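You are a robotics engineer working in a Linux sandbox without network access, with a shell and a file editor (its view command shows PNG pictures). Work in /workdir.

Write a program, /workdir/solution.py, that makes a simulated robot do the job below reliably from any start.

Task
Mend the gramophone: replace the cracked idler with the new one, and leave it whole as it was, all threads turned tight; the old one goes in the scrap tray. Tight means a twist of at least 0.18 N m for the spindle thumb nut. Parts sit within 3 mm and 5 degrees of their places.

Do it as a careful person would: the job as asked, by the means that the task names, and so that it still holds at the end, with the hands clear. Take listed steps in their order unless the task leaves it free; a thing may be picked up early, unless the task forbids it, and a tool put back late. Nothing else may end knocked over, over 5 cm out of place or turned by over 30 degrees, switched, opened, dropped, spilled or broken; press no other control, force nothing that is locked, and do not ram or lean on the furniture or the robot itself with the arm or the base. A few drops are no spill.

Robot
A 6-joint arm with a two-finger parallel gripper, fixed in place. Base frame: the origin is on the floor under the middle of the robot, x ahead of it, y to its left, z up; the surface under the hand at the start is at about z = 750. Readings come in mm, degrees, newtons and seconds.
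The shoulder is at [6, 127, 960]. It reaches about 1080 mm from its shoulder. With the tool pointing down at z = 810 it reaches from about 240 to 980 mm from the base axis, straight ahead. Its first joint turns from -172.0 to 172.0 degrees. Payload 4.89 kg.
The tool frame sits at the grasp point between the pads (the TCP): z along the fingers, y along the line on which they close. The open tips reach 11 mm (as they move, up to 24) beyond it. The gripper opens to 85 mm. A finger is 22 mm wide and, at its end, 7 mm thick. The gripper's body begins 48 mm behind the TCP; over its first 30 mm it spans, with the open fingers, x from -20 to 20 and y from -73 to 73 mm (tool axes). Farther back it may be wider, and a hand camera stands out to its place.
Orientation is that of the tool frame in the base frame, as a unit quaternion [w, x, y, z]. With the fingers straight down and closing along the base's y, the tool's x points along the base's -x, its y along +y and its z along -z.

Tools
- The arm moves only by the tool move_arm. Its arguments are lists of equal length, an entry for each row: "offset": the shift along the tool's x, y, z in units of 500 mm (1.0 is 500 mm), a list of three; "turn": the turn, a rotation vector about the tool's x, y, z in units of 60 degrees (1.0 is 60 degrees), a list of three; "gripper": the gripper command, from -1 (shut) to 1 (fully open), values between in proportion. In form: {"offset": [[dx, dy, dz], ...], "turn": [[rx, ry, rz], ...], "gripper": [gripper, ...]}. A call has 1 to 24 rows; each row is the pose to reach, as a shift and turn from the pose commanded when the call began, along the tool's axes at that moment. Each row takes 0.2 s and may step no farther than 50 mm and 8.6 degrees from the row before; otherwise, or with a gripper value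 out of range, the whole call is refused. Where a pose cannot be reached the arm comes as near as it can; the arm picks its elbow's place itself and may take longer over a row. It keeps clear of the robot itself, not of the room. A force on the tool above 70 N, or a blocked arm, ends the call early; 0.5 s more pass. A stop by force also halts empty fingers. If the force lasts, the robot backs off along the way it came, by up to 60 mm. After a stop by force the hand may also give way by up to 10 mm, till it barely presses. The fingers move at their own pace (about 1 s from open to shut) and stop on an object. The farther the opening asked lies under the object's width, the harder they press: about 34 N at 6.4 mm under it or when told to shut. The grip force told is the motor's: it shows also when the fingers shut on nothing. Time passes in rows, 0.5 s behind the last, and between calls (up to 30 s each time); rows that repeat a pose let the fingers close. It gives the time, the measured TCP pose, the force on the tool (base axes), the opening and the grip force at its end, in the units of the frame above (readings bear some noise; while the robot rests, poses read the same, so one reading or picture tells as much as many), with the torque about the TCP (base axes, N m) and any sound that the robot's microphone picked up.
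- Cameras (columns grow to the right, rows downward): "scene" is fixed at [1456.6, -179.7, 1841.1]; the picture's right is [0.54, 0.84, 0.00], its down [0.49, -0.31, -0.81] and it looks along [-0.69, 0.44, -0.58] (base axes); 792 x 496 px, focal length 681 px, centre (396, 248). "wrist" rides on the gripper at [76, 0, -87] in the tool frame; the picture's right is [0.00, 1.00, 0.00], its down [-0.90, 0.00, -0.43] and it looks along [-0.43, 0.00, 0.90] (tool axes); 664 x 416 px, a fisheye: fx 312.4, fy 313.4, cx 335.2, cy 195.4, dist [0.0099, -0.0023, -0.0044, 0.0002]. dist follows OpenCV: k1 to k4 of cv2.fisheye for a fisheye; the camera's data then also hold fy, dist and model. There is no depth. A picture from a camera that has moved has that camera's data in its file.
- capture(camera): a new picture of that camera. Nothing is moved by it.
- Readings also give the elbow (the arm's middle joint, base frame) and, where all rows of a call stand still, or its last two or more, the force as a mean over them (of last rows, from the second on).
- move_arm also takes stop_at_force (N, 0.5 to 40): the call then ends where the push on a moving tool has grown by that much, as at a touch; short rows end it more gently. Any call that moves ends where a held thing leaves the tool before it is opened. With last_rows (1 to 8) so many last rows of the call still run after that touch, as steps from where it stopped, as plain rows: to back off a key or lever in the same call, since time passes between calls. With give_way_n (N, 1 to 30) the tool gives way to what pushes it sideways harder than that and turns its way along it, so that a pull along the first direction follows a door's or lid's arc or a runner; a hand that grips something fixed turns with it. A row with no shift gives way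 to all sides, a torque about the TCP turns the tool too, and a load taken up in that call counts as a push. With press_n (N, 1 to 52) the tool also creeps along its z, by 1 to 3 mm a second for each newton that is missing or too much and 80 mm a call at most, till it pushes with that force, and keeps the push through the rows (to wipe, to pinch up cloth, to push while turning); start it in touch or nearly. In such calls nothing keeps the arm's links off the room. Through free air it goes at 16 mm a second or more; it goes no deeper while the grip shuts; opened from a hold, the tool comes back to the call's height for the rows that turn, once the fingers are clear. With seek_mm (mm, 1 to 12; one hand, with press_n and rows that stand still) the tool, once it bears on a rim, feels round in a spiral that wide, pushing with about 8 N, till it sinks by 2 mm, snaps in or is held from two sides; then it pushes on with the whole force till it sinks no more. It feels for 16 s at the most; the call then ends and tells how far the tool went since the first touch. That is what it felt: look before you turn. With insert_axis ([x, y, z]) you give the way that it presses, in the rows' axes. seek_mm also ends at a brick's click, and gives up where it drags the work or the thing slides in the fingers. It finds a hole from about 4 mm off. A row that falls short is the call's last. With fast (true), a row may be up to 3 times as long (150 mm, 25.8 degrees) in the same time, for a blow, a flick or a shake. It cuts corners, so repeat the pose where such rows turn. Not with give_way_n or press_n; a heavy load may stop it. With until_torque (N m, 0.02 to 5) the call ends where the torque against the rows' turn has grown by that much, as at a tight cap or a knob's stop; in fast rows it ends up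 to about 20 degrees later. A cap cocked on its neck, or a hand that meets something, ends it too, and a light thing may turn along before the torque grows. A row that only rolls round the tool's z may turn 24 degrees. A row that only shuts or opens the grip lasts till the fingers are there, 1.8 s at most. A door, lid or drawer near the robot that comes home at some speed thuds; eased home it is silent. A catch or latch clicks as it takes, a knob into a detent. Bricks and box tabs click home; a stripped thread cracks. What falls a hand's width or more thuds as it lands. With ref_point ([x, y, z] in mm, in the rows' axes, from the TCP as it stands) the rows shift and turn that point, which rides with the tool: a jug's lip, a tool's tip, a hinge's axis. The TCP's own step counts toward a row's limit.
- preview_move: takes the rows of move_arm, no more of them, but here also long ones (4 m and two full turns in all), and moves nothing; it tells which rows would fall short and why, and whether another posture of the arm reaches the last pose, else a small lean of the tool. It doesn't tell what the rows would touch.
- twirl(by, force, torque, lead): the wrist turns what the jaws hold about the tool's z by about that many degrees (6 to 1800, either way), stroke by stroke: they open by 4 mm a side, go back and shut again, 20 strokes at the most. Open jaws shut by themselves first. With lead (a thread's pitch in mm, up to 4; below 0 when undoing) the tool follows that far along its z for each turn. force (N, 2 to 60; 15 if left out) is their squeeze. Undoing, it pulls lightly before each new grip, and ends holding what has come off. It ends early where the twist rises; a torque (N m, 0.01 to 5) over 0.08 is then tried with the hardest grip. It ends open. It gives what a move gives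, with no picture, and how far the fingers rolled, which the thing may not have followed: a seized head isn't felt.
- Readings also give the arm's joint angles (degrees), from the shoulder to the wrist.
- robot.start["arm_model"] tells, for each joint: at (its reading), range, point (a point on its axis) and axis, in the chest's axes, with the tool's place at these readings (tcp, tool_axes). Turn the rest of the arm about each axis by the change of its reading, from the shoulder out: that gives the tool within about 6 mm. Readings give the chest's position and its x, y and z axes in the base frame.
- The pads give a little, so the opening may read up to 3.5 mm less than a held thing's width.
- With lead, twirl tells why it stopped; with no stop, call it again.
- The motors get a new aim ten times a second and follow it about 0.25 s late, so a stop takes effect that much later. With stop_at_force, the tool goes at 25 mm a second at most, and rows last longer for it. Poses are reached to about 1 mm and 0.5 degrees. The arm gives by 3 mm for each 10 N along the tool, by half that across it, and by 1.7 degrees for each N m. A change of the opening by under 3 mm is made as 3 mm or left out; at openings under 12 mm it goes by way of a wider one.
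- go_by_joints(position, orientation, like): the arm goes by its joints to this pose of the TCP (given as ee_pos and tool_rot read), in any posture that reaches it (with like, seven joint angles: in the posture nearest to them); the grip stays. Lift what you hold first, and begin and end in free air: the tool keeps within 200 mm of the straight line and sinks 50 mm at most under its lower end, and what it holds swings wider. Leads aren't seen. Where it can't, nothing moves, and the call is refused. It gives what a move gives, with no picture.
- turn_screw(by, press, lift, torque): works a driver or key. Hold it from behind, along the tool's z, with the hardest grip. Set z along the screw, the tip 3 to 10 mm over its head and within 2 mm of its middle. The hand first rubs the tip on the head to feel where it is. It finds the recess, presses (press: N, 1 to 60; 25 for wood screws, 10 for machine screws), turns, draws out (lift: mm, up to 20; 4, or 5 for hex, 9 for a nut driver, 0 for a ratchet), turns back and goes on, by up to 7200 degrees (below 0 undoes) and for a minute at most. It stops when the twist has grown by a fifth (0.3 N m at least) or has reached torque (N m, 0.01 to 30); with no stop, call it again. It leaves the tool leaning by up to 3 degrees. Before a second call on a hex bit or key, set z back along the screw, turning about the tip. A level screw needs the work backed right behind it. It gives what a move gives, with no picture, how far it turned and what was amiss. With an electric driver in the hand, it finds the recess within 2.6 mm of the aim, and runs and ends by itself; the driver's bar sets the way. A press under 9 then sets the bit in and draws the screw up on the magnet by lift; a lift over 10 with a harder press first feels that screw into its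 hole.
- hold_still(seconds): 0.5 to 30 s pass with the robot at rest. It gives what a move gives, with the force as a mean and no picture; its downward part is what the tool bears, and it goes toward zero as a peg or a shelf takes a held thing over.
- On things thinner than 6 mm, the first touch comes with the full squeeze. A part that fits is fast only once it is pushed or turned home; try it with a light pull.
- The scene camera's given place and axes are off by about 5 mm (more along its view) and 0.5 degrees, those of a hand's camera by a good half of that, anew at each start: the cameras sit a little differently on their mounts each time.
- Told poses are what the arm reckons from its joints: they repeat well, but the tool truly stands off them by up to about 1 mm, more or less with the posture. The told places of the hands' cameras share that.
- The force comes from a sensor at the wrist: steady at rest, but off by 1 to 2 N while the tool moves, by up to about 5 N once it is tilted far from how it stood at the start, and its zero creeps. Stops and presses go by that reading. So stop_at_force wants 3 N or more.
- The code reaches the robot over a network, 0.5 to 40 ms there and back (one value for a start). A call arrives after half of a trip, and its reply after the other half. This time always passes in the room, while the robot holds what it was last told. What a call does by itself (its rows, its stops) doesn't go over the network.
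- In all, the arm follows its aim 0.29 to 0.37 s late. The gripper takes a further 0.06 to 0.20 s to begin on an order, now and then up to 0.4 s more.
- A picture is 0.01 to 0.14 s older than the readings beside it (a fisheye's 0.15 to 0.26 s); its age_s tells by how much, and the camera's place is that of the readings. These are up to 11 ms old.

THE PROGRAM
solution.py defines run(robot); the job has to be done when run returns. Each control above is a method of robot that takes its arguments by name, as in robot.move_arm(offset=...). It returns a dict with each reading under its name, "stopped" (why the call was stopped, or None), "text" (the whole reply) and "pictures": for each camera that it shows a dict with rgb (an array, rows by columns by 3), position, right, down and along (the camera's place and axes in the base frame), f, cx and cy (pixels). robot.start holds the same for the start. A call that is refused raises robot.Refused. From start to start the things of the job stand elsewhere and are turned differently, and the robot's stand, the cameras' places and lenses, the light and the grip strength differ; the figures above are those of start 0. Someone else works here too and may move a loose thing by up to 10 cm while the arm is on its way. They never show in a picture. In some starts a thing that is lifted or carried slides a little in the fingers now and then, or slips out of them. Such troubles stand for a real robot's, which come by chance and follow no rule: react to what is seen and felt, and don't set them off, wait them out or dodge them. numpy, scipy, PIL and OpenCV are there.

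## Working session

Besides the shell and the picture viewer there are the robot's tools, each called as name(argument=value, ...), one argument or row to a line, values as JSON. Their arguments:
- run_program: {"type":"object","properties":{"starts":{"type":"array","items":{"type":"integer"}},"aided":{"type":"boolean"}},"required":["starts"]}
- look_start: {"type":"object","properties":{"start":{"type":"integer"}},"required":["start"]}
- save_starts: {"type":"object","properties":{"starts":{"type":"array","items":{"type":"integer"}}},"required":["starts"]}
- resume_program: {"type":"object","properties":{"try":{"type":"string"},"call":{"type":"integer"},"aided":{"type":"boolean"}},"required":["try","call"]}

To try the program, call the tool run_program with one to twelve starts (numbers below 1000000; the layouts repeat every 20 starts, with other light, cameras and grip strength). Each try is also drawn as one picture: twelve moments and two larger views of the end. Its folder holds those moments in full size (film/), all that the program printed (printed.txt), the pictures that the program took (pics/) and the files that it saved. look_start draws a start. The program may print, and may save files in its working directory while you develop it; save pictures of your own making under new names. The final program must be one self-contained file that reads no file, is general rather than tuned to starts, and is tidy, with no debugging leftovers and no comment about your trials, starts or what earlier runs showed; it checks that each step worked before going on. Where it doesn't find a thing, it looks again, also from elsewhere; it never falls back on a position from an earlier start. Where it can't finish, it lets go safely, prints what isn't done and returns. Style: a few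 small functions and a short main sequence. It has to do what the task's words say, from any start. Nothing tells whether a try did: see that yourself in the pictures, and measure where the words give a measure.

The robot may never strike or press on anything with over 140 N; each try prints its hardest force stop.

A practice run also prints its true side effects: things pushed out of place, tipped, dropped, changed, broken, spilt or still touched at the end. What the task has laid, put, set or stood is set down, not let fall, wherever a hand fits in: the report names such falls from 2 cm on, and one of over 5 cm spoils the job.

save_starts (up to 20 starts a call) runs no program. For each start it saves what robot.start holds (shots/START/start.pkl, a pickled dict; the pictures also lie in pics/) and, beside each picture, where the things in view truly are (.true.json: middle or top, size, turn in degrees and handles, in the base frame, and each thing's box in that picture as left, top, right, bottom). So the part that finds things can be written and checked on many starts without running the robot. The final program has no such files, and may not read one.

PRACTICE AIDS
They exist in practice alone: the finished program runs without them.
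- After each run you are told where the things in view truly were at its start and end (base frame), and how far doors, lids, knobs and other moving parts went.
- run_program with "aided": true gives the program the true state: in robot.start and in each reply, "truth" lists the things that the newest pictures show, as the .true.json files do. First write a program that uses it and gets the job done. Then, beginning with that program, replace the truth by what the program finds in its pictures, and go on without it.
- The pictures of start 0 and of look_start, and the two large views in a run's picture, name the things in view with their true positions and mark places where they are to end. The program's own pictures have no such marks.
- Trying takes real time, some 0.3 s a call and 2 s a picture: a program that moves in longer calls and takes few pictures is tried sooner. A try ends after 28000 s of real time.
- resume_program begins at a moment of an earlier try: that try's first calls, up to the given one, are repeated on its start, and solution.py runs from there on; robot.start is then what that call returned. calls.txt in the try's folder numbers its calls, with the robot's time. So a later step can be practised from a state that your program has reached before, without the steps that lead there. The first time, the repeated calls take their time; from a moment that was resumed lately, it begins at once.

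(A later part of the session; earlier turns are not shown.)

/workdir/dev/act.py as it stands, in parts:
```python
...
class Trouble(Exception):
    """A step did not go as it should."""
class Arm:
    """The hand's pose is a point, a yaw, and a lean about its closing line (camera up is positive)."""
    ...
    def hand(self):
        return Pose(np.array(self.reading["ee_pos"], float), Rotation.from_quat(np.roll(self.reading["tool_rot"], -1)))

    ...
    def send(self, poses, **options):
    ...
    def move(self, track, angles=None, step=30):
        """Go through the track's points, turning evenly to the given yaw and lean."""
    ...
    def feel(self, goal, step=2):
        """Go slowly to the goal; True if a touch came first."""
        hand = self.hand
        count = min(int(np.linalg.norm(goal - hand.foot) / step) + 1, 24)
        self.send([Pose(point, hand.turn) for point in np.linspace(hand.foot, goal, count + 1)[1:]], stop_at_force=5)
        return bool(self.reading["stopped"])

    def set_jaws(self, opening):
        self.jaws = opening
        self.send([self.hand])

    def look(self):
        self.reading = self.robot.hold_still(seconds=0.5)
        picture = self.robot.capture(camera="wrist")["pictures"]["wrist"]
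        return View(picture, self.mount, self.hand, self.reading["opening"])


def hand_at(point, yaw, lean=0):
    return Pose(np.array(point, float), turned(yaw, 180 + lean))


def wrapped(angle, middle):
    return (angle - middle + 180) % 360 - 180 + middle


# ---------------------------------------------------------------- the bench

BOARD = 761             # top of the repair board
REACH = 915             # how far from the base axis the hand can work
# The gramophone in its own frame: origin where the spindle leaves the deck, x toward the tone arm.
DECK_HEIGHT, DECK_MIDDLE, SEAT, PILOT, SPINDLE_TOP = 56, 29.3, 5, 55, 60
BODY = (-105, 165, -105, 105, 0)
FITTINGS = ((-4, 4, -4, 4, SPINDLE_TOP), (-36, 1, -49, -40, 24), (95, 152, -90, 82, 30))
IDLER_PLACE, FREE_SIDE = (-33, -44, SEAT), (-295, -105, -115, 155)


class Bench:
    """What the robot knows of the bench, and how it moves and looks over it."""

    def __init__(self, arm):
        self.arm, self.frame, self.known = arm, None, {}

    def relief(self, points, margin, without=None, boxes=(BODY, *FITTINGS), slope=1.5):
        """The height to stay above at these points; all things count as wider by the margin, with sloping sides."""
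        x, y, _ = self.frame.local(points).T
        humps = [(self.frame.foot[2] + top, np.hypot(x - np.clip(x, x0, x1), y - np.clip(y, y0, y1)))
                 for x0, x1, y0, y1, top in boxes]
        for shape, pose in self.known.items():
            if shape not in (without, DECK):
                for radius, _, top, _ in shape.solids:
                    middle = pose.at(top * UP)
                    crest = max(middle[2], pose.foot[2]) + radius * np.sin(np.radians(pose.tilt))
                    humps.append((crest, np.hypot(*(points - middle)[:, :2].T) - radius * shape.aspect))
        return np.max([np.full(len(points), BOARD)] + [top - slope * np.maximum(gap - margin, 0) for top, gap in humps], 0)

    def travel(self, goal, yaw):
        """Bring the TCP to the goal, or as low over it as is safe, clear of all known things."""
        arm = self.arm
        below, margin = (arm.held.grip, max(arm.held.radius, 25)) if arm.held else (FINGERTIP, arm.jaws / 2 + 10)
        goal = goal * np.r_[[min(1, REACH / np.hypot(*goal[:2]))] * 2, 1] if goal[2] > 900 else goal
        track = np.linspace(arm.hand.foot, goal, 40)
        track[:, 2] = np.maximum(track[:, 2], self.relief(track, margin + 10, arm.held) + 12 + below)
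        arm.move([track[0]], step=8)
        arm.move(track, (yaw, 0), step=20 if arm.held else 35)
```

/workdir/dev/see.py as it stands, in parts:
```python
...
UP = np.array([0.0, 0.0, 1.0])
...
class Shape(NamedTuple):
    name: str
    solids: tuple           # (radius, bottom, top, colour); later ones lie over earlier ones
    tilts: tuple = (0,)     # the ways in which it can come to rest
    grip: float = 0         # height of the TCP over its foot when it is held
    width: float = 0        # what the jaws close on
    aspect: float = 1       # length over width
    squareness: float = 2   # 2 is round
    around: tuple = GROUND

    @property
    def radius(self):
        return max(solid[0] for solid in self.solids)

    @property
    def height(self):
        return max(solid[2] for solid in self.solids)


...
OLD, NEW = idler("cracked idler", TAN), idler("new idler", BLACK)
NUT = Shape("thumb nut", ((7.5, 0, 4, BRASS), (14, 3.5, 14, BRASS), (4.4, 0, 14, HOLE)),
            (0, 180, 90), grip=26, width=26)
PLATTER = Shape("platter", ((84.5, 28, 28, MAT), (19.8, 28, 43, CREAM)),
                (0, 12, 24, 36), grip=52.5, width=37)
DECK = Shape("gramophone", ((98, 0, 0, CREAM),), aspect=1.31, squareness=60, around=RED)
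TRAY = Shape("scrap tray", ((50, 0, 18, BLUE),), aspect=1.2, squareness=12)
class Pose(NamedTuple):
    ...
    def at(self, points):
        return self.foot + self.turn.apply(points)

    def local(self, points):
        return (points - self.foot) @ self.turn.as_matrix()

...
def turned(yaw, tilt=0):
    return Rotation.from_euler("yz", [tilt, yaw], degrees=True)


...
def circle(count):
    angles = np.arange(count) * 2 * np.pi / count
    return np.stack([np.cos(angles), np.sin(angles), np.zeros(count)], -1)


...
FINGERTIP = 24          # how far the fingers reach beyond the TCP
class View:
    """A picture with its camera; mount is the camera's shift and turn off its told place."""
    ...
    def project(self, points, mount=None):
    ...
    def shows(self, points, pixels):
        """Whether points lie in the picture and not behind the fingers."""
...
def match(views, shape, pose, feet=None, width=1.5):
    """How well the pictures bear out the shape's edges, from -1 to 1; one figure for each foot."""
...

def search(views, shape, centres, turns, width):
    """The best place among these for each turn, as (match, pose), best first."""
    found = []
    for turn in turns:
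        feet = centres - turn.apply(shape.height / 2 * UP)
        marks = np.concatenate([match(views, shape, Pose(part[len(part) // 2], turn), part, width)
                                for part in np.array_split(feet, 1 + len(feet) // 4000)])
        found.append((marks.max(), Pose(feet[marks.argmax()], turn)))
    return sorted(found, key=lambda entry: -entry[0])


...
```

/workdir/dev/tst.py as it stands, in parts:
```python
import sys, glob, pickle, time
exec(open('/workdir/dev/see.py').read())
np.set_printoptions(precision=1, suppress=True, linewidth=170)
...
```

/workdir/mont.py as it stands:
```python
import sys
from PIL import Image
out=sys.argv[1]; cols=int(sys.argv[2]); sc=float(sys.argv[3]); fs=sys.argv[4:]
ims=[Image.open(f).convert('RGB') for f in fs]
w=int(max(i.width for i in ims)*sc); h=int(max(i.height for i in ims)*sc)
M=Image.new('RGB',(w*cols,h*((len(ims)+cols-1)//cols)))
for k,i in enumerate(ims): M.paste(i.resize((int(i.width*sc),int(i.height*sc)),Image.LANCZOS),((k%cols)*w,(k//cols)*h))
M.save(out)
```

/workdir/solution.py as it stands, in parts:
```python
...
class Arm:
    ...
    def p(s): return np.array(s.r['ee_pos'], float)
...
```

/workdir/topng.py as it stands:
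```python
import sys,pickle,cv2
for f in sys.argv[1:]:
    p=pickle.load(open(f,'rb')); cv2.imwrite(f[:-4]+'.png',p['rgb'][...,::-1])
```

```bash
cd /workdir && python3 - <<'E'
s=open('dev/act.py').read()
s=s[:s.index('# ---------------------------------------------------------------- the bench')]
s+='''# ---------------------------------------------------------------- the bench

BOARD = 761             # top of the repair board
REACH = 915             # how far from the base axis the hand can work
# The gramophone in its own frame: origin where the spindle leaves the deck, x toward the tone arm.
DECK_HEIGHT, DECK_MIDDLE = 56, np.array([29.3, 0, 0])
SEAT, NUT_SEAT, THREAD_START = 5, 48, 55
BODY = (-105, 165, -105, 105, 0)
FITTINGS = ((-4, 4, -4, 4, 60), (-36, 1, -49, -40, 24), (95, 152, -90, 82, 30))   # spindle, drive, tone arm
BOARD_OUTLINE = np.array([[-295, -115], [475, 155]])


class Bench:
    """Where the things were last seen, and how to get about among them."""

    def __init__(self, arm, deck, spindle):
        self.arm, self.known, self.spindle = arm, {DECK: deck}, deck.local(spindle) * [1, 1, 0]

    @property
    def frame(self):
        return Pose(self.known[DECK].at(self.spindle), self.known[DECK].turn)

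    @property
    def yaws(self):
        """The yaws that the wrist can work at, those square to the gramophone first."""
        yaws = wrapped(self.frame.turn.as_euler("zyx", degrees=True)[0] + np.array([0, 90, 180, 270, 45, 135, 225, 315]), 70)
        return yaws[abs(yaws - 70) < 122]

    def relief(self, points, margin, without, slope, boxes=(BODY, *FITTINGS)):
        """The height of what lies under the points, each thing wider by the margin and with sloping sides."""
        x, y, _ = self.frame.local(points).T
        humps = [(self.frame.foot[2] + top, np.hypot(x - np.clip(x, x0, x1), y - np.clip(y, y0, y1)))
                 for x0, x1, y0, y1, top in boxes]
        for shape, pose in self.known.items():
            for radius, bottom, top, _ in shape.solids if shape not in (without, DECK) else ():
                ends = pose.at(np.outer([bottom, top], UP))
                humps.append((ends[:, 2].max() + radius * np.sin(np.radians(pose.tilt)),
                              np.hypot(*(points - ends.mean(0))[:, :2].T) - radius * shape.aspect))
        return np.max([top - slope * np.maximum(gap - margin, 0) for top, gap in humps], 0).clip(BOARD)

    def room(self, hand, shape):
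        """How far the open hand would stand clear of everything but this part."""
        half = shape.width / 2 + 10
        corners = [(11, half + 7, FINGERTIP), (14, half + 15, -10), (20, half + 35, -45), (40, 60, -90)]
        points = [(x * i, y * j, z) for x, y, z in corners for i in (-1, 1) for j in (-1, 1)]
        points = hand.at(points + [(100, 25, -75), (100, -25, -75)])
        return (points[:, 2] - self.relief(points, 4, shape, slope=6)).min()

    def free_spot(self, shape, wish, gap):
        """The place on the board nearest the wish at which the part has a gap all round."""
        spots = grid(np.array([*wish, -DECK_HEIGHT]), 700, 5)
        rim = shape.radius + min(gap, 5 if shape is PLATTER else 20)
        spots = spots[((spots[:, :2] >= BOARD_OUTLINE[0] + rim) & (spots[:, :2] <= BOARD_OUTLINE[1] - rim)).all(1)]
        points = self.frame.at(spots)
        free = (self.relief(points, shape.radius + gap, shape, slope=99) <= BOARD) & (np.hypot(*points[:, :2].T) < REACH)
        if not free.any():
            raise Trouble(f"there is no room for the {shape.name}")
        return points[free][np.hypot(*(spots[free, :2] - wish).T).argmin()]

    def travel(self, goal, yaw):
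        """Bring the TCP to the goal, or as low over it as is safe."""
        arm = self.arm
        below, margin = (arm.held.grip, max(arm.held.radius, 25)) if arm.held else (FINGERTIP, arm.jaws / 2 + 10)
        track = np.linspace(arm.hand.foot, goal, 40)
        track[:, 2] = np.maximum(track[:, 2], self.relief(track, margin + 10, arm.held, slope=1.5) + 12 + below)
        if track[0, 2] > arm.hand.foot[2] + 3:
            arm.move(track[:1], step=8)
        arm.move(track, (yaw, 0), step=20 if arm.held else 35)

    def resting_places(self, shape, middle, span, turn):
        """Where the middle of the thing would be if it lay round about here, turned so."""
        points = grid(middle, span, shape.step)
        upright = abs(turn.apply(UP)[2])
        points[:, 2] = self.relief(points, 0, shape, slope=99, boxes=(BODY,)) if shape is not DECK else self.frame.foot[2]
        return points + (upright * shape.height / 2 + np.sqrt(max(1 - upright ** 2, 0)) * shape.radius) * UP

    def turns(self, shape):
        if shape.aspect > 1:
            return [turned(yaw) * self.known[DECK].turn for yaw in range(-90, 90, 5)]
        return [turned(yaw, tilt) for tilt in shape.tilts for yaw in range(0, 360, 30 if tilt % 180 else 360)]

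    def guesses(self, view, shape, middle, span):
        """Places in one picture that look like the thing, the likeliest first."""
        found = []
        for turn in self.turns(shape):
            found.append(search([view], shape, self.resting_places(shape, middle, span, turn), turn, 0.8 * shape.step))
            if found[-1][0] > 0.7 and shape.aspect == 1:
                break
        chosen = []
        for mark, pose in sorted(found, key=lambda entry: -entry[0]):
            if mark > 0.4 and all(np.linalg.norm(pose.foot - other.foot) > 1.5 * shape.radius for other in chosen):
                chosen.append(pose)
        return chosen[:3]

    def best_yaw(self, shape, foot):
        return max(self.yaws, key=lambda yaw: min(self.room(hand_at(foot + shape.grip * UP, yaw), shape), 0))

    def inspect(self, shape, guess):
        """Measure the thing from two sides close by; None if it isn't there."""
        middle = guess.at(shape.height / 2 * UP)
        yaw, views = self.best_yaw(shape, guess.foot), []
        over = middle + (shape.grip - shape.height / 2 + (50 if shape.grip else 170)) * UP
        for side in (yaw + 90 if yaw < 70 else yaw - 90, yaw):
            self.travel(within_reach(over), side)
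            views.append(self.arm.look())
        return measure(views, shape, middle, self.turns(shape))

    def find(self, shape):
        """Look for the thing where it was, then from all along the board."""
        last = self.known[shape].foot
        along = sorted(self.frame.at([[x, 0, 170] for x in (-220, -70, 100, 270)]), key=lambda spot: np.linalg.norm(spot - last))
        lookouts = [(last + 170 * UP, self.yaws[0], 130)] + [(spot, yaw, 220) for yaw in self.yaws[:3] for spot in along]
        self.known.pop(shape if shape is not DECK else None, None)
        for spot, yaw, span in lookouts:
            self.travel(within_reach(spot), yaw)
            for guess in self.guesses(self.arm.look(), shape, spot, span):
                pose = self.inspect(shape, guess)
                if pose:
                    self.known[shape] = pose
                    return pose
        raise Trouble(f"the {shape.name} can't be found")


def within_reach(point):
    share = min(1, REACH / np.hypot(*point[:2]))
    return point * [share, share, 1]


# ---------------------------------------------------------------- finding the gramophone

def spot_platter(view, middle, span, step):
    places = grid(np.array([*middle[:2], BOARD + DECK_HEIGHT + SEAT + PLATTER.height / 2]), span, step)
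    places = places[view.shows(places, view.project(places)) & (np.hypot(*places[:, :2].T) < REACH)]
    return search([view], PLATTER, places, turned(0), 0.8 * step)


def survey(arm):
    """Find the gramophone, and learn how the wrist camera sits by viewing the platter from all sides."""
    high = max(arm.hand.foot[2], 1100)
    _, platter = spot_platter(View(arm.robot.start["pictures"]["scene"]), np.zeros(2), REACH, 6)
    for spot in [platter.foot, *sorted(600 * circle(12), key=lambda spot: np.linalg.norm(spot[:2] - arm.hand.foot[:2]))[:5]]:
        arm.move([[*arm.hand.foot[:2], high], [*spot[:2], high]], (0, 0))
        mark, platter = spot_platter(arm.look(), spot, 400, 5)
        if mark > 0.6:
            break
    else:
        raise Trouble("the gramophone can't be found")
    views = []
    for rise, yaw in ((240, 0), (160, 0), (95, 0), (95, 90), (95, 180)):
        arm.move([platter.foot + rise * UP], (yaw, 0))
        views.append(arm.look())
        platter = fit(views, PLATTER, platter, (10, 10, 0, 0, 0, 0), reaches=(12, 6))
    platter = fit(views, PLATTER, platter, (10, 10, 0, 0, 0, 0), (4, 4, 10, 0.3, 0.3, 0.3), (16, 8, 4, 2, 2))
    arm.mount, spindle = views[0].mount, platter.foot - SEAT * UP
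    decks = [Pose(spindle + turned(yaw).apply(DECK_MIDDLE), turned(yaw)) for yaw in range(0, 360, 2)]
    deck = fit(views, DECK, max(decks, key=lambda deck: match(views[:2], DECK, deck, width=3)[0]), (3, 3, 0, 0, 0, 2))
    if min(match(views, PLATTER, platter)[0], match(views[:2], DECK, deck, width=3)[0]) < 0.5:
        raise Trouble("the gramophone can't be made out")
    bench = Bench(arm, deck, spindle)
    bench.known.update({PLATTER: platter, NUT: Pose(spindle + NUT_SEAT * UP)})
    return bench


# ---------------------------------------------------------------- handling

def threaded(bench, pose):
    """Whether a nut seen so is upright on the spindle."""
    off = bench.frame.local(pose.foot)
    return np.hypot(*off[:2]) < 3 and off[2] > NUT_SEAT - 4 and pose.tilt < 20


def reach_for(bench, shape, foot):
    """Bring the open fingers down round the upright part."""
    arm, point = bench.arm, foot + shape.grip * UP
    arm.move([point + 22 * UP], (bench.best_yaw(shape, foot), 0), step=15)
    if arm.feel(point, step=3):
        if arm.hand.foot[2] > point[2] + 4:
            raise Trouble(f"the fingers can't get down round the {shape.name}")
        arm.move([arm.hand.foot + 1.5 * UP])


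def grip(arm, shape, width):
    arm.set_jaws(0)
    if not -5 < arm.reading["opening"] - width < 4:
        raise Trouble(f"the fingers have no hold on the {shape.name}")
    arm.held = shape


def twirl_nut(bench, foot, way, torque):
    """Turn the nut up (-1) or down (1) its thread until the wrist tells why it stopped."""
    arm, frame = bench.arm, bench.frame
    height = frame.local(foot)[2]
    for _ in range(6):
        arm.move([frame.at((np.clip(height, NUT_SEAT + 0.5, THREAD_START) + NUT.grip) * UP)], (bench.yaws[0], 0), step=5)
        arm.reading = arm.robot.twirl(by=1800 * way, lead=PITCH * way, force=15, torque=torque)
        arm.jaws = arm.reading["opening"]
        height -= arm.reading["fingers rolled"] / 360 * PITCH
        if arm.reading["stopped"]:
            return arm.reading["stopped"]
    return ""


PITCH = 1.25


def pick(bench, shape, pose):
    arm = bench.arm
    reach_for(bench, shape, pose.foot)
    if shape is NUT and threaded(bench, pose):
        if "come off" not in twirl_nut(bench, pose.foot, -1, 0.6):
            raise Trouble("the nut doesn't come off")
    grip(arm, shape, shape.width)


def lower(bench, foot, anchor):
    """Carry the held part to its place and lower it until it rests there; on a pin it feels for the hole."""
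    arm, shape = bench.arm, bench.arm.held
    before = bench.known.get(anchor)
    bench.travel(foot + shape.grip * UP, bench.best_yaw(shape, foot))
    view = arm.look()
    if anchor:
        now = fit([view], anchor, before, (1, 1, 0, 0, 0, 0.5))
        if match([view], anchor, now, width=3)[0] < 0.2:
            raise Trouble(f"the {anchor.name} isn't where it was")
    held = fit([view], shape, Pose(arm.hand.foot - (shape.grip + 1) * UP), (2, 2, 3, 0, 0, 0))
    point = foot + arm.hand.foot - held.foot
    arm.move([[*point[:2], arm.hand.foot[2]]])
    touched = arm.feel(point - 14 * UP)
    if anchor is DECK and arm.hand.foot[2] > point[2] + 2.5:
        arm.send([arm.hand] * 4, press_n=8, seek_mm=4)
    if not touched or arm.hand.foot[2] > point[2] + 4:
        raise Trouble(f"the {shape.name} doesn't go down in its place")


def let_go(bench):
    arm, shape = bench.arm, bench.arm.held
    arm.held, bench.known[shape] = None, Pose(arm.hand.foot - shape.grip * UP)
    arm.set_jaws(shape.width + 20)
    arm.move([arm.hand.foot + 30 * UP], step=10)


def bring(bench, shape, place, anchor=None, within=3):
    """Get the part to the place (in the anchor's frame) and see it there, taking it up again after any mishap."""
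    arm = bench.arm
    for _ in range(8):
        arm.set_jaws(shape.width + 20)
        pose = bench.find(shape)
        foot = bench.known[anchor].at(place) if anchor else bench.free_spot(shape, place, 14 if shape is PLATTER else 40)
        if np.hypot(*(pose.foot - foot)[:2]) < within and abs(pose.foot[2] - foot[2]) < 8 and pose.tilt < 10:
            return pose
        try:
            if pose.tilt > 10:
                raise RuntimeError("tilted")
            pick(bench, shape, pose)
            lower(bench, foot, anchor)
            let_go(bench)
        except Trouble as trouble:
            print(f"Trying again: {trouble}.")
            if arm.held:
                lower(bench, bench.free_spot(shape, (-200, 20), 14), None)
                let_go(bench)
                if anchor:
                    bench.find(anchor)
            else:
                bench.known[shape] = Pose(arm.hand.foot - shape.grip * UP)
    raise Trouble(f"the {shape.name} can't be got to its place")


def tighten(bench):
    arm = bench.arm
    pose = bring(bench, NUT, bench.spindle + THREAD_START * UP, DECK)
    reach_for(bench, NUT, pose.foot)
    stop = twirl_nut(bench, pose.foot, 1, 0.24)
    arm.set_jaws(NUT.width + 20)
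    arm.move([arm.hand.foot + 30 * UP], step=10)
    pose = bench.find(NUT)
    if "torque asked" not in stop or abs(bench.frame.local(pose.foot)[2] - NUT_SEAT) > 3:
        raise Trouble("the nut isn't tight")


def run(robot):
    arm = Arm(robot)
    bench = survey(arm)
    frame = bench.frame
    bench.known[TRAY] = Pose(frame.at([268, -60, -DECK_HEIGHT]))
    bench.known[NEW] = Pose(frame.at([219, 70, -DECK_HEIGHT]))
    bring(bench, NUT, (-165, -80), within=25)
    bring(bench, PLATTER, (-205, 60), within=10)
    bench.known[OLD] = Pose(frame.at([-33, -44, SEAT]))
    arm.set_jaws(OLD.width + 20)
    pin = bench.known[DECK].local(bench.find(OLD).foot) * [1, 1, 0] + SEAT * UP
    bench.find(TRAY)
    bring(bench, OLD, 4 * UP, TRAY, within=20)
    bring(bench, NEW, pin, DECK)
    bring(bench, PLATTER, bench.spindle + SEAT * UP, DECK)
    tighten(bench)
    arm.move([arm.hand.foot + 60 * UP])
'''
open('dev/act.py','w').write(s)
s=open('dev/see.py').read()
s=s[:s.index('def search(')]+'''def search(views, shape, middles, turn, width):
    """The best match among these places for the thing's middle, and the pose there."""
    feet = middles - turn.apply(shape.height / 2 * UP)
    marks = np.concatenate([match(views, shape, Pose(some[len(some) // 2], turn), some, width)
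                            for some in np.array_split(feet, 1 + len(feet) // 4000)])
    return marks.max(), Pose(feet[marks.argmax()], turn)


def measure(views, shape, middle, turns):
    """The pose near the middle that all views agree on best, or None."""
    step, results = shape.step, []
    places = grid(middle, 4 * step, step, np.arange(-5, 6) * step * 1.3)
    rough = sorted((search(views, shape, places, turn, 0.8 * step) for turn in turns), key=lambda entry: -entry[0])
    for _, pose in rough[:3]:
        tipping = 0 if shape.aspect > 1 or shape is not PLATTER and pose.tilt % 180 < 1 else 10
        pose = fit(views, shape, pose, (5, 5, 5, tipping, tipping, 5 * (shape.aspect > 1)))
        results.append((match(views, shape, pose, width=step / 2.5)[0], pose))
    mark, pose = max(results, key=lambda entry: entry[0])
    return pose if mark > 0.55 else None


def grid(middle, span, step, rises=(0,)):
    across = np.arange(-(span // step), span // step + 1) * step
    return middle + np.stack(np.meshgrid(across, across, rises), -1).reshape(-1, 3)
'''
s=s.replace('''    @property
    def height(self):''','''    @property
    def step(self):
        """How closely spaced the places are at which it is looked for."""
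        return 3 if self.radius < 40 else 6

    @property
    def height(self):''')
open('dev/see.py','w').write(s)
E
cat > dev/hook.py <<'E'


# ---- development hook
import pickle as _pk, time as _time, traceback as _tb
_TN = {'thumb nut': 'spindle thumb nut', 'platter': 'gramophone platter'}
_D = {'n': 0, 'truth': None, 'bench': None}
def _true(shape, truth=None):
    for t in truth or _D['truth'] or []:
        if t['name'] == _TN.get(shape.name, shape.name): return t
def _r(x, n=1): return np.round(x, n).tolist()
def _log(*a):
    open('log.txt', 'a').write(' '.join(str(x) for x in a) + '\n')
def _look(self):
    self.reading = self.robot.hold_still(seconds=0.5)
    r = self.robot.capture(camera='wrist'); p = dict(r['pictures']['wrist']); _D['truth'] = r.get('truth'); _D['n'] += 1
    p.update(ee_pos=self.reading['ee_pos'], tool_rot=self.reading['tool_rot'], truth=r.get('truth'), opening=self.reading['opening'], mount=self.mount, t=self.reading['t'])
    _pk.dump(p, open(f"{_D['n']:03d}.pkl", 'wb'))
    return View(r['pictures']['wrist'], self.mount, self.hand, self.reading['opening'])
Arm.look = _look
def _err(shape, pose):
    t = _true(shape)
    if not t: return ''
    c = np.array(t['centre'], float); m = pose.at(shape.height / 2 * UP)
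    if shape is DECK: c[2] = m[2]
    return f"err {_r(m - c)} true tilt {t['tilt']}"
_measure = measure
def measure(views, shape, middle, turns):
    pose = _measure(views, shape, middle, turns)
    _log('  measure', _D['n'], shape.name, *([_r(pose.foot), 'tilt', _r(pose.tilt), 'm', _r(match(views, shape, pose, width=shape.step / 2.5)[0], 2), _err(shape, pose)] if pose else ['NONE', _r(middle), _true(shape)]))
    return pose
_fit = fit
def fit(views, shape, pose, slack, *a, **k):
    out = _fit(views, shape, pose, slack, *a, **k)
    if len(views) == 1 and not k: _log('  fit1', _D['n'], shape.name, 'moved', _r(out.foot - pose.foot), _r((out.turn * pose.turn.inv()).as_rotvec(degrees=True)), 'm', _r(match(views, shape, out, width=3 if shape.aspect > 1 else 1.5)[0], 2), _err(shape, out))
    return out
_send = Arm.send
def _send2(self, poses, **o):
    try: _send(self, poses, **o)
    finally:
        r = self.reading; _D['calls'] = _D.get('calls', 0) + 1
        if o or r['stopped']: _log('  send', r['t'], o, 'goal', _r(poses[-1].foot), 'at', r['ee_pos'], 'op', r['opening'], 'F', r['contact_force'], (r['stopped'] or '')[:110])
Arm.send = _send2
def _wrap(name):
    f = globals()[name]
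    def g(*a, **k):
        _log(name, [x.name if isinstance(x, Shape) else _r(x) if isinstance(x, np.ndarray) else x for x in a[1:] if not isinstance(x, Pose)])
        try: out = f(*a, **k)
        except Trouble as e:
            _log('TROUBLE in', name, e); raise
        if name == 'twirl_nut': r = a[0].arm.reading; _log('  twirl', r['t'], r['ee_pos'], r['fingers rolled'], r['torque'], out)
        if name == 'survey': _D['bench'] = out; _log('  mount', _r(out.arm.mount, 2), 'spindle', _r(out.frame.foot), _r(out.spindle), _err(PLATTER, out.known[PLATTER]), _r(out.yaws))
        return out
    globals()[name] = g
for _n in ('survey', 'bring', 'twirl_nut', 'right', 'lower'):
    if _n in globals(): _wrap(_n)
E
cat > build.sh <<'E'
#!/bin/sh
# build.sh final | dev [extra file]
cd /workdir
if [ "$1" = final ]; then cat dev/see.py dev/act.py > solution.py; else cat dev/see.py dev/act.py dev/hook.py $2 > solution.py; fi
python3 -c "import solution" && wc -l solution.py
E
chmod +x build.sh; ./build.sh dev
```

```text
678 solution.py
```

run_program(
  starts=[7],
  aided=true,
)

```text
start 7: the program crashed; ended at 545 s after 146 calls; force stops 0; side effects: none; picture: runs/012_start7/film.png
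truly, at the start (base frame, mm): gramophone middle [385.0, 537.0, 819.0], turned 5.0 degrees; new idler middle [565.0, 625.0, 771.0], turned 5.0 degrees; gramophone platter middle [355.0, 535.0, 843.0], turned 5.0 degrees; spindle thumb nut middle [355.0, 535.0, 872.0], turned 5.0 degrees; scrap top [627.0, 500.0, 765.0], turned 5.0 degrees
truly, at the end (base frame, mm): gramophone middle [385.0, 537.0, 819.0], turned 5.0 degrees; new idler middle [565.0, 625.0, 771.0], turned 5.0 degrees; gramophone platter middle [355.0, 534.0, 843.0], turned 5.0 degrees; spindle thumb nut middle [355.0, 534.0, 879.0], turned -121.0 degrees; scrap top [627.0, 500.0, 765.0], turned 5.0 degrees; repair board middle [442.0, 563.0, 755.0], turned 5.0 degrees; scrap tray middle [627.0, 500.0, 770.0], turned 5.0 degrees; gramophone leaflet middle [426.0, 884.0, 883.0], turned -2.0 degrees; masa ball middle [151.0, 901.0, 783.0]
Trying again: the nut doesn't come off.
Trying again: the nut doesn't come off.
Trying again: the nut doesn't come off.
Trying again: the nut doesn't come off.
Trying again: the nut doesn't come off.
Trying again: the nut doesn't come off.
Trying again: the nut doesn't come off.
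Trying again: the nut doesn't come off.
Traceback (most recent call last):
  File "solution.py", line 613, in run
    bring(bench, NUT, (-165, -80), within=25)
    ~~~~~^^^^^^^^^^^^^^^^^^^^^^^^^^^^^^^^^^^^
  File "solution.py", line 670, in g
    try: out = f(*a, **k)
               ~^^^^^^^^^
  File "solution.py", line 592, in bring
    raise Trouble(f"the {shape.name} can't be got to its place")
<run_path>.Trouble: the thumb nut can't be got to its place
```

```bash
cd /workdir; ls runs | tail -3; head -30 runs/012_start7/log.txt | cut -c1-260
```

```text
009_start1
010_start0
012_start7
survey []
  mount [-1.9, -1.49, -1.23, -0.38, 0.24, 0.19] spindle [354.4, 535.1, 817.0] [-29.7, 0.3, 0.0] err [-0.6, 0.1, 0.5] true tilt 0 [5.3, 95.3, 185.3, 50.3, 140.3, -39.7]
bring ['thumb nut', (-165, -80)]
  measure 9 thumb nut [354.7, 535.4, 865.4] tilt 0.0 m 0.91 err [-0.3, 0.4, 0.4] true tilt 0
  send 47.6 {'stop_at_force': 5} goal [354.7, 535.4, 891.4] at [354.5, 535.4, 892.1] op 46.5 F [0.0, 0.2, 0.1] 
twirl_nut [[354.7, 535.4, 865.4], -1, 0.6]
  twirl 284.5 [354.4, 535.3, 897.9] -49.0 [0.03, 0.08, -0.01] the twist at the wrist rose to the torque asked for
  measure 12 thumb nut [354.7, 535.1, 873.3] tilt 0.0 m 0.86 err [-0.3, 0.1, 1.3] true tilt 0
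  send 304.8 {'stop_at_force': 5} goal [354.7, 535.1, 899.3] at [354.3, 535.5, 899.0] op 46.5 F [0.2, -0.1, 0.4] 
twirl_nut [[354.7, 535.1, 873.3], -1, 0.6]
  twirl 322.0 [354.5, 535.3, 897.9] -50.0 [-0.01, 0.01, 0.0] the twist at the wrist rose to the torque asked for
  measure 15 thumb nut [354.7, 535.2, 873.3] tilt 0.0 m 0.89 err [-0.3, 0.2, 1.3] true tilt 0
  send 342.1 {'stop_at_force': 5} goal [354.7, 535.2, 899.3] at [355.1, 536.2, 898.8] op 46.5 F [0.2, 0.1, 0.7] 
twirl_nut [[354.7, 535.2, 873.3], -1, 0.6]
  twirl 359.3 [354.2, 534.1, 897.9] -49.0 [-0.03, 0.07, 0.0] the twist at the wrist rose to the torque asked for
  measure 18 thumb nut [354.8, 535.3, 873.1] tilt 0.0 m 0.89 err [-0.2, 0.3, 1.1] true tilt 0
  send 379.4 {'stop_at_force': 5} goal [354.8, 535.3, 899.1] at [354.8, 535.5, 899.5] op 46.5 F [0.5, 0.1, 0.4] 
twirl_nut [[354.8, 535.3, 873.1], -1, 0.6]
  twirl 396.3 [354.0, 535.1, 896.9] -49.0 [-0.06, 0.09, 0.0] the twist at the wrist rose to the torque asked for
  measure 21 thumb nut [354.6, 535.3, 872.9] tilt 0.0 m 0.85 err [-0.4, 1.3, 0.9] true tilt 0
  send 416.9 {'stop_at_force': 5} goal [354.6, 535.3, 898.9] at [354.8, 535.8, 898.2] op 45.8 F [0.7, 0.0, 0.2] 
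twirl_nut [[354.6, 535.3, 872.9], -1, 0.6]
  twirl 434.1 [354.4, 535.4, 898.5] -49.0 [-0.06, 0.06, 0.0] the twist at the wrist rose to the torque asked for
  measure 24 thumb nut [354.6, 535.3, 873.3] tilt 0.0 m 0.82 err [-0.4, 1.3, 1.3] true tilt 0
  send 454.1 {'stop_at_force': 5} goal [354.6, 535.3, 899.3] at [354.5, 535.2, 899.8] op 46.5 F [0.6, 0.2, 0.7] 
twirl_nut [[354.6, 535.3, 873.3], -1, 0.6]
  twirl 471.0 [354.5, 535.3, 897.5] -49.0 [-0.05, 0.08, 0.01] the twist at the wrist rose to the torque asked for
  measure 27 thumb nut [354.7, 535.3, 873.5] tilt 0.0 m 0.86 err [-0.3, 1.3, 1.5] true tilt 0
  send 490.9 {'stop_at_force': 5} goal [354.7, 535.3, 899.5] at [354.1, 534.8, 899.7] op 46.5 F [0.6, 0.0, 0.5] 
twirl_nut [[354.7, 535.3, 873.5], -1, 0.6]
```

```bash
cd /workdir && grep -n twirl runs/012_start7/calls.txt | head; for s in 1 2 3 4 5 6; do echo start $s; grep twirl runs/008_start$s/printed.txt | grep "rolled': -" | cut -c1-220; done; grep -c . runs/012_start7/log.txt; python3 topng.py runs/012_start7/0{08,09,11,12,15}.pkl; python3 mont.py v/a.png 3 0.8 runs/012_start7/0{08,09,11,12,15}.png
```

```text
33:33 116.8 s twirl
36:36 192.0 s twirl
39:39 265.4 s twirl
41:41 284.5 s twirl
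56:56 322.0 s twirl
71:71 359.3 s twirl
86:86 396.3 s twirl
101:101 434.1 s twirl
116:116 471.0 s twirl
131:131 507.8 s twirl
start 1
twirl 101.4 [81.2, 603.1, 894.8] 223 op 39.2 F [-0.1, 0.5, 0.0]  {'fingers rolled': -950.0, 'strokes': 6} [-0.3 -0.  19.8] 0
twirl 178.4 [81.1, 602.8, 899.3] 223 op 39.2 F [0.4, 0.1, 0.1]  {'fingers rolled': -950.0, 'strokes': 6} [-0.1 -0.1 20.3] 0
twirl 243.0 [80.8, 603.0, 905.1] 223 op 26.0 F [0.4, 0.0, -0.4] it has come off its thread and is still held {'fingers rolled': -770.0, 'strokes': 5} [ 0.2  0.2 20.1] 1
start 2
twirl 100.0 [393.3, 595.7, 895.2] 204 op 38.9 F [0.5, 0.1, 0.0]  {'fingers rolled': -920.0, 'strokes': 6} [ 0.7 -0.3 20.2] 0
twirl 177.2 [392.9, 595.5, 898.9] 204 op 41.6 F [0.3, 0.1, 0.2]  {'fingers rolled': -920.0, 'strokes': 6} [ 1.3 -0.3 20.9] 0
twirl 251.6 [392.8, 595.4, 899.7] 211 op 39.7 F [0.1, -0.2, 0.0]  {'fingers rolled': -741.0, 'strokes': 7} [ 1.3  0.1 20.7] 0
twirl 268.9 [393.6, 595.1, 902.8] 204 op 27.3 F [0.3, -0.2, -1.1] it has come off its thread and is still held {'fingers rolled': -200.0, 'strokes': 2} [ 0.4  0.2 17.8] 0
start 3
twirl 100.1 [120.9, 482.4, 896.3] 216 op 39.2 F [0.0, 0.0, -0.4]  {'fingers rolled': -940.0, 'strokes': 6} [ 0.1  0.6 21.3] 0
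twirl 176.4 [121.3, 482.7, 898.6] 216 op 39.2 F [0.5, -0.2, -0.2]  {'fingers rolled': -940.0, 'strokes': 6} [-0.4  0.4 19.6] 0
twirl 210.9 [121.1, 482.4, 904.0] 216 op 25.9 F [0.4, -0.3, -1.1] it has come off its thread and is still held {'fingers rolled': -400.0, 'strokes': 3} [-0.3  0.3 20. ] 0
start 4
twirl 99.8 [346.2, 559.9, 893.6] 198 op 38.9 F [0.2, -0.9, -0.3]  {'fingers rolled': -920.0, 'strokes': 6} [ 0.9 -0.1 18.6] 0
twirl 175.6 [346.6, 560.1, 897.1] 198 op 42.0 F [-0.3, -1.2, -0.5]  {'fingers rolled': -920.0, 'strokes': 6} [ 0.3  0.  19.1] 0
twirl 222.4 [346.2, 559.6, 904.7] 197 op 26.1 F [-0.2, -1.4, -1.3] it has come off its thread and is still held {'fingers rolled': -560.0, 'strokes': 4} [ 1.  -0.1 19.7] 0
start 5
twirl 99.2 [248.2, 540.3, 895.2] 204 op 38.9 F [-0.1, -0.1, -0.2]  {'fingers rolled': -930.0, 'strokes': 6} [-0.1 -0.6 20.2] 0
twirl 176.6 [247.9, 540.2, 895.4] 203 op 41.4 F [0.0, -0.1, -0.3]  {'fingers rolled': -930.0, 'strokes': 6} [ 0.6 -0.6 17.4] 0
twirl 208.0 [247.7, 540.2, 903.2] 204 op 27.8 F [-0.1, 0.1, -1.1] it has come off its thread and is still held {'fingers rolled': -390.0, 'strokes': 3} [ 0.6 -0.7 19.2] 0
start 6
twirl 99.4 [245.2, 643.2, 894.6] 209 op 38.8 F [-0.3, -0.2, -0.3]  {'fingers rolled': -940.0, 'strokes': 6} [ 0.4 -0.6 19.6] 0
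twirl 176.6 [245.6, 643.8, 897.3] 209 op 38.8 F [-0.5, 0.0, 0.0]  {'fingers rolled': -940.0, 'strokes': 6} [-0.2 -0.5 18.3] 0
twirl 250.9 [244.9, 643.0, 900.4] 121 op 39.2 F [-0.3, -0.3, 0.5]  {'fingers rolled': -672.0, 'strokes': 6} [ 0.2  0.  21.4] 0
twirl 265.4 [245.2, 643.7, 902.7] 209 op 26.0 F [-0.4, 0.1, -0.8] it has come off its thread and is still held {'fingers rolled': -220.0, 'strokes': 2} [ 0.1 -0.3 18.7] 0
36
```

View /workdir/v/a.png

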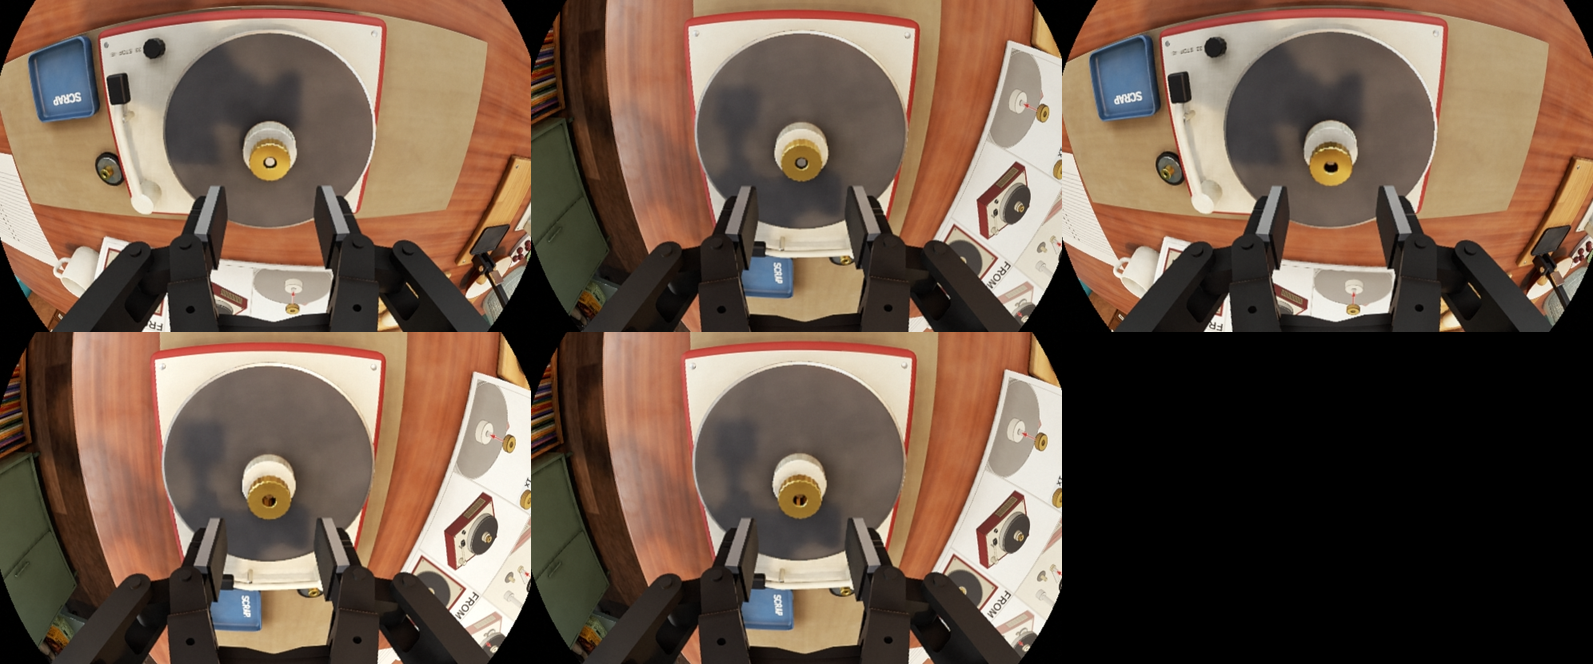

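```bash
cd /workdir && cat > dev/x1.py <<'E'

def run(robot):
    arm = Arm(robot); arm.jaws = arm.reading['opening']
    def say(tag):
        r = arm.reading; t = _true(NUT, r.get('truth'))
        print(tag, r['t'], r['ee_pos'], _r(arm.angles), 'op', r['opening'], 'F', r['contact_force'], 'T', r['torque'], (r['stopped'] or '')[:90], t and (t['centre'], t['yaw'], t['tilt']))
    print(arm.reading['text'][:900])
    arm.move([[354.4, 535.3, 898]], (5, 0)); say('centred')
    arm.set_jaws(0); say('shut')
    arm.feel(arm.hand.foot + 12 * UP, step=1); say('pull')
    arm.look(); print(_true(NUT))
E
./build.sh dev dev/x1.py
```

```text
689 solution.py
```

resume_program(
  try="012_start7",
  call=41,
  aided=true,
)

```text
start 7: the program ran to its end; ended at 291 s after 5 calls; force stops 0; side effects: rp nut is still touched; picture: runs/013_start7/film.png
truly, at the start (base frame, mm): gramophone middle [385.0, 537.0, 819.0], turned 5.0 degrees; new idler middle [565.0, 625.0, 771.0], turned 5.0 degrees; gramophone platter middle [355.0, 535.0, 843.0], turned 5.0 degrees; spindle thumb nut middle [355.0, 535.0, 872.0], turned 5.0 degrees; scrap top [627.0, 500.0, 765.0], turned 5.0 degrees
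truly, at the end (base frame, mm): gramophone middle [385.0, 537.0, 819.0], turned 5.0 degrees; new idler middle [565.0, 625.0, 771.0], turned 5.0 degrees; gramophone platter middle [355.0, 535.0, 843.0], turned 5.0 degrees; spindle thumb nut middle [355.0, 535.0, 879.0], turned -131.0 degrees; scrap top [627.0, 500.0, 765.0], turned 5.0 degrees; repair board middle [442.0, 563.0, 755.0], turned 5.0 degrees; scrap tray middle [627.0, 500.0, 770.0], turned 5.0 degrees; gramophone leaflet middle [426.0, 884.0, 883.0], turned -2.0 degrees; masa ball middle [151.0, 901.0, 783.0]
t: 284.5
ee_pos: [354.7, 535.1, 897.9]
tool_rot: [-0.001, -0.523, 0.853, 0.001]
contact_force: [0.5, -0.2, 0.4]
mean force: [0.28, -0.05, 0.44]
torque: [0.03, 0.08, -0.01]
opening: 39.5
grasp_force: 0.1
joint angles: [48.4, 23.0, 0.0, 99.7, 122.6, 89.8, -14.6]
elbow: [165.0, 129.1, 1350.9]
chest position: [-0.0, -0.1, 960.2]
chest axes: [[1.0, 0.0, 0.0], [0.0, 1.0, 0.0], [0.0, 0.0, 1.0]]
fingers rolled: -49.0
strokes: 2
stopped: the twist at the wrist rose to the torque asked for
centred 287.4 [354.7, 535.1, 897.9] [4.8, 0.1] op 39.5 F [0.4, 0.2, 0.3] T [-0.03, 0.05, -0.01]  ([355.0, 535.0, 879.0], -121.0, 0)
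shut 288.8 [354.7, 534.8, 897.9] [4.9, 0.1] op 27.3 F [0.8, -1.7, 0.3] T [-0.05, 0.09, 0.02]  ([355.0, 535.0, 879.0], -121.0, 0)
pull 290.1 [353.8, 534.7, 897.9] [4.9, 0.1] op 25.9 F [0.5, -0.6, 0.4] T [-0.08, 0.05, 0.01] stopped in row 4: the force on the tool changed by as much as was asked; the commanded pos ([355.0, 535.0, 879.0], -131.0, 0)
{'name': 'spindle thumb nut', 'centre': [355.0, 535.0, 879.0], 'size': [26.0, 26.0, 14.0], 'yaw': -131.0, 'tilt': 0, 'foot_top_z': [872.0, 886.0]}
```

```bash
cd /workdir && cat > dev/x1.py <<'E'

def run(robot):
    arm = Arm(robot); arm.jaws = arm.reading['opening']
    def say(tag):
        r = arm.reading; t = _true(NUT, r.get('truth'))
        print(tag, r['ee_pos'], _r(arm.angles), 'op', r['opening'], 'F', r['contact_force'], 'T', r['torque'], (r['stopped'] or '')[:40], t and (t['centre'], t['yaw'], t['tilt']))
    c = np.array([354.4, 535.3, 898])
    arm.move([c], (15, 0)); arm.set_jaws(0); say('shut')
    for y in (5, -5, 5, 15, 20, 25, 30, 35, 40, 50, 60, 80):
        arm.move([c], (y, 0)); say(y)
    for dz in (2, 4, 6, 8):
        arm.send([hand_at(arm.hand.foot + 2 * UP, 80)] * 3); say(f'up{dz}')
E
./build.sh dev dev/x1.py
```

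```text
690 solution.py
```

resume_program(
  try="012_start7",
  call=41,
  aided=true,
)

```text
start 7: the program ran to its end; ended at 310 s after 18 calls; force stops 0; side effects: rp nut is still touched; picture: runs/014_start7/film.png
truly, at the start (base frame, mm): gramophone middle [385.0, 537.0, 819.0], turned 5.0 degrees; new idler middle [565.0, 625.0, 771.0], turned 5.0 degrees; gramophone platter middle [355.0, 535.0, 843.0], turned 5.0 degrees; spindle thumb nut middle [355.0, 535.0, 872.0], turned 5.0 degrees; scrap top [627.0, 500.0, 765.0], turned 5.0 degrees
truly, at the end (base frame, mm): gramophone middle [384.0, 538.0, 819.0], turned 5.0 degrees; new idler middle [565.0, 625.0, 771.0], turned 5.0 degrees; gramophone platter middle [355.0, 535.0, 843.0], turned 5.0 degrees; spindle thumb nut middle [353.0, 536.0, 887.0], turned -55.0 degrees; scrap top [627.0, 500.0, 765.0], turned 5.0 degrees; repair board middle [442.0, 563.0, 755.0], turned 5.0 degrees; scrap tray middle [627.0, 500.0, 770.0], turned 5.0 degrees; gramophone leaflet middle [426.0, 884.0, 883.0], turned -2.0 degrees; masa ball middle [151.0, 901.0, 783.0]
shut [354.8, 534.9, 898.0] [14.6, -0.1] op 25.9 F [0.7, -1.4, 0.3] T [0.01, 0.04, -0.02]  ([355.0, 535.0, 879.0], -121.0, 0)
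5 [354.8, 534.9, 898.0] [5.5, -0.1] op 25.9 F [2.2, -2.7, 0.3] T [-0.18, -0.1, 0.02]  ([355.0, 535.0, 879.0], -130.0, 0)
-5 [354.8, 534.9, 897.9] [-5.3, -0.2] op 25.9 F [4.2, -4.2, 0.1] T [-0.27, -0.1, -0.02]  ([355.0, 535.0, 879.0], -141.0, 0)
5 [354.9, 534.9, 898.0] [5.0, 0.1] op 25.9 F [5.5, -7.0, 0.4] T [-0.14, -0.14, -0.03]  ([355.0, 535.0, 879.0], -130.0, 0)
15 [354.5, 535.3, 898.0] [15.1, 0.1] op 25.9 F [6.1, -6.9, 0.2] T [-0.17, -0.04, 0.0]  ([354.0, 535.0, 879.0], -120.0, 0)
20 [354.5, 535.3, 898.0] [19.7, 0.1] op 25.9 F [6.4, -7.1, 0.0] T [-0.15, -0.01, 0.0]  ([354.0, 535.0, 879.0], -116.0, 0)
25 [354.2, 535.1, 898.1] [25.0, -0.4] op 25.9 F [6.5, -3.1, 0.2] T [-0.1, -0.03, 0.0]  ([354.0, 535.0, 880.0], -110.0, 1)
30 [354.4, 535.5, 898.0] [30.3, 0.2] op 25.9 F [5.2, -4.3, 0.2] T [-0.06, 0.07, -0.01]  ([354.0, 535.0, 880.0], -105.0, 0)
35 [354.4, 535.5, 898.0] [34.7, 0.1] op 25.9 F [4.8, -5.2, 0.5] T [-0.07, 0.01, 0.0]  ([354.0, 535.0, 880.0], -101.0, 0)
40 [354.5, 535.5, 898.0] [40.1, 0.2] op 25.9 F [4.0, -4.8, 0.5] T [-0.13, -0.09, 0.01]  ([354.0, 535.0, 879.0], -95.0, 0)
50 [354.0, 535.5, 898.2] [49.9, -0.4] op 25.9 F [4.7, -4.4, 0.5] T [-0.1, 0.02, 0.0]  ([354.0, 535.0, 880.0], -85.0, 1)
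60 [354.1, 535.3, 898.1] [60.2, -0.3] op 25.9 F [4.1, -1.4, 0.3] T [-0.03, -0.05, -0.01]  ([354.0, 535.0, 880.0], -75.0, 0)
80 [354.1, 535.7, 898.1] [79.9, 0.3] op 25.9 F [2.1, -2.9, 0.2] T [-0.01, -0.03, -0.01]  ([354.0, 535.0, 880.0], -55.0, 0)
up2 [353.7, 535.7, 899.9] [80.3, 0.1] op 25.9 F [2.4, -2.7, -0.7] T [-0.05, -0.01, -0.01]  ([354.0, 535.0, 881.0], -55.0, 1)
up4 [353.6, 535.6, 901.0] [79.8, -0.1] op 25.9 F [2.4, -2.6, -1.8] T [-0.02, 0.03, -0.01]  ([354.0, 535.0, 883.0], -55.0, 0)
up6 [352.8, 536.5, 903.5] [79.9, -0.1] op 25.9 F [0.6, -0.1, -0.4] T [0.03, 0.09, -0.02]  ([353.0, 536.0, 885.0], -55.0, 0)
up8 [352.8, 536.6, 905.4] [80.3, 0.1] op 25.9 F [0.6, 0.2, -0.3] T [-0.02, 0.09, -0.02]  ([353.0, 536.0, 887.0], -55.0, 1)
```

```bash
cd /workdir && cat > dev/x1.py <<'E'

def run(robot):
    arm = Arm(robot); arm.jaws = arm.reading['opening']
    def say(tag):
        r = arm.reading; t = _true(NUT, r.get('truth'))
        print(tag, r['ee_pos'], _r(arm.angles), 'op', r['opening'], 'F', r['contact_force'], 'T', r['torque'], (r['stopped'] or '')[:40], r.get('fingers rolled'), t and (t['centre'], t['yaw'], t['tilt']))
    c = np.array([354.4, 535.3, 898])
    arm.move([c], (15, 0)); arm.set_jaws(0); say('shut')
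    for y in (19, 23, 27, 31):
        arm.send([hand_at(arm.hand.foot, y)] * 3); say(y)
    arm.set_jaws(40); arm.move([c], (60, 0))
    arm.reading = robot.twirl(by=45, lead=1.25, force=15, torque=0.1); arm.jaws = arm.reading['opening']; say('in')
    arm.move([c], (5, 0))
    arm.reading = robot.twirl(by=-1800, lead=-1.25, force=15, torque=0.6); say('out')
E
./build.sh dev dev/x1.py
```

```text
692 solution.py
```

resume_program(
  try="012_start7",
  call=41,
  aided=true,
)

```text
start 7: the program ran to its end; ended at 359 s after 11 calls; force stops 0; side effects: none; picture: runs/015_start7/film.png
truly, at the start (base frame, mm): gramophone middle [385.0, 537.0, 819.0], turned 5.0 degrees; new idler middle [565.0, 625.0, 771.0], turned 5.0 degrees; gramophone platter middle [355.0, 535.0, 843.0], turned 5.0 degrees; spindle thumb nut middle [355.0, 535.0, 872.0], turned 5.0 degrees; scrap top [627.0, 500.0, 765.0], turned 5.0 degrees
truly, at the end (base frame, mm): gramophone middle [384.0, 537.0, 819.0], turned 6.0 degrees; new idler middle [565.0, 625.0, 771.0], turned 5.0 degrees; gramophone platter middle [355.0, 534.0, 843.0], turned 6.0 degrees; spindle thumb nut middle [355.0, 534.0, 879.0], turned -163.0 degrees; scrap top [627.0, 500.0, 765.0], turned 5.0 degrees; repair board middle [442.0, 563.0, 755.0], turned 5.0 degrees; scrap tray middle [627.0, 500.0, 770.0], turned 5.0 degrees; gramophone leaflet middle [426.0, 884.0, 883.0], turned -2.0 degrees; masa ball middle [151.0, 901.0, 783.0]
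shut [354.8, 534.9, 898.0] [14.6, -0.1] op 25.9 F [0.7, -1.4, 0.3] T [0.01, 0.04, -0.02]  None ([355.0, 535.0, 879.0], -121.0, 0)
19 [354.3, 534.7, 898.1] [17.9, 0.2] op 26.2 F [0.8, -2.7, 0.4] T [-0.16, 0.05, -0.68]  None ([355.0, 535.0, 879.0], -121.0, 0)
23 [354.6, 534.8, 898.0] [23.5, -0.1] op 27.3 F [2.0, -3.0, 0.1] T [-0.03, 0.06, -0.53]  None ([355.0, 535.0, 879.0], -121.0, 0)
27 [354.6, 534.8, 897.9] [26.8, -0.2] op 27.6 F [0.5, 0.0, 0.2] T [0.0, 0.1, -0.45]  None ([355.0, 535.0, 879.0], -121.0, 0)
31 [354.6, 534.9, 897.9] [31.3, 0.4] op 27.6 F [0.2, 0.1, 0.5] T [0.01, 0.04, -0.38]  None ([355.0, 535.0, 879.0], -121.0, 0)
in [354.6, 535.1, 898.1] [15.5, -0.1] op 38.8 F [0.7, 0.2, 0.5] T [-0.03, 0.1, -0.01]  45.0 ([355.0, 535.0, 879.0], -164.0, 0)
out [354.1, 534.2, 899.5] [65.8, -0.4] op 41.3 F [0.4, 0.1, 0.4] T [-0.01, 0.05, 0.0] the twist at the wrist rose to the torqu -416.0 ([355.0, 534.0, 879.0], -163.0, 0)
```

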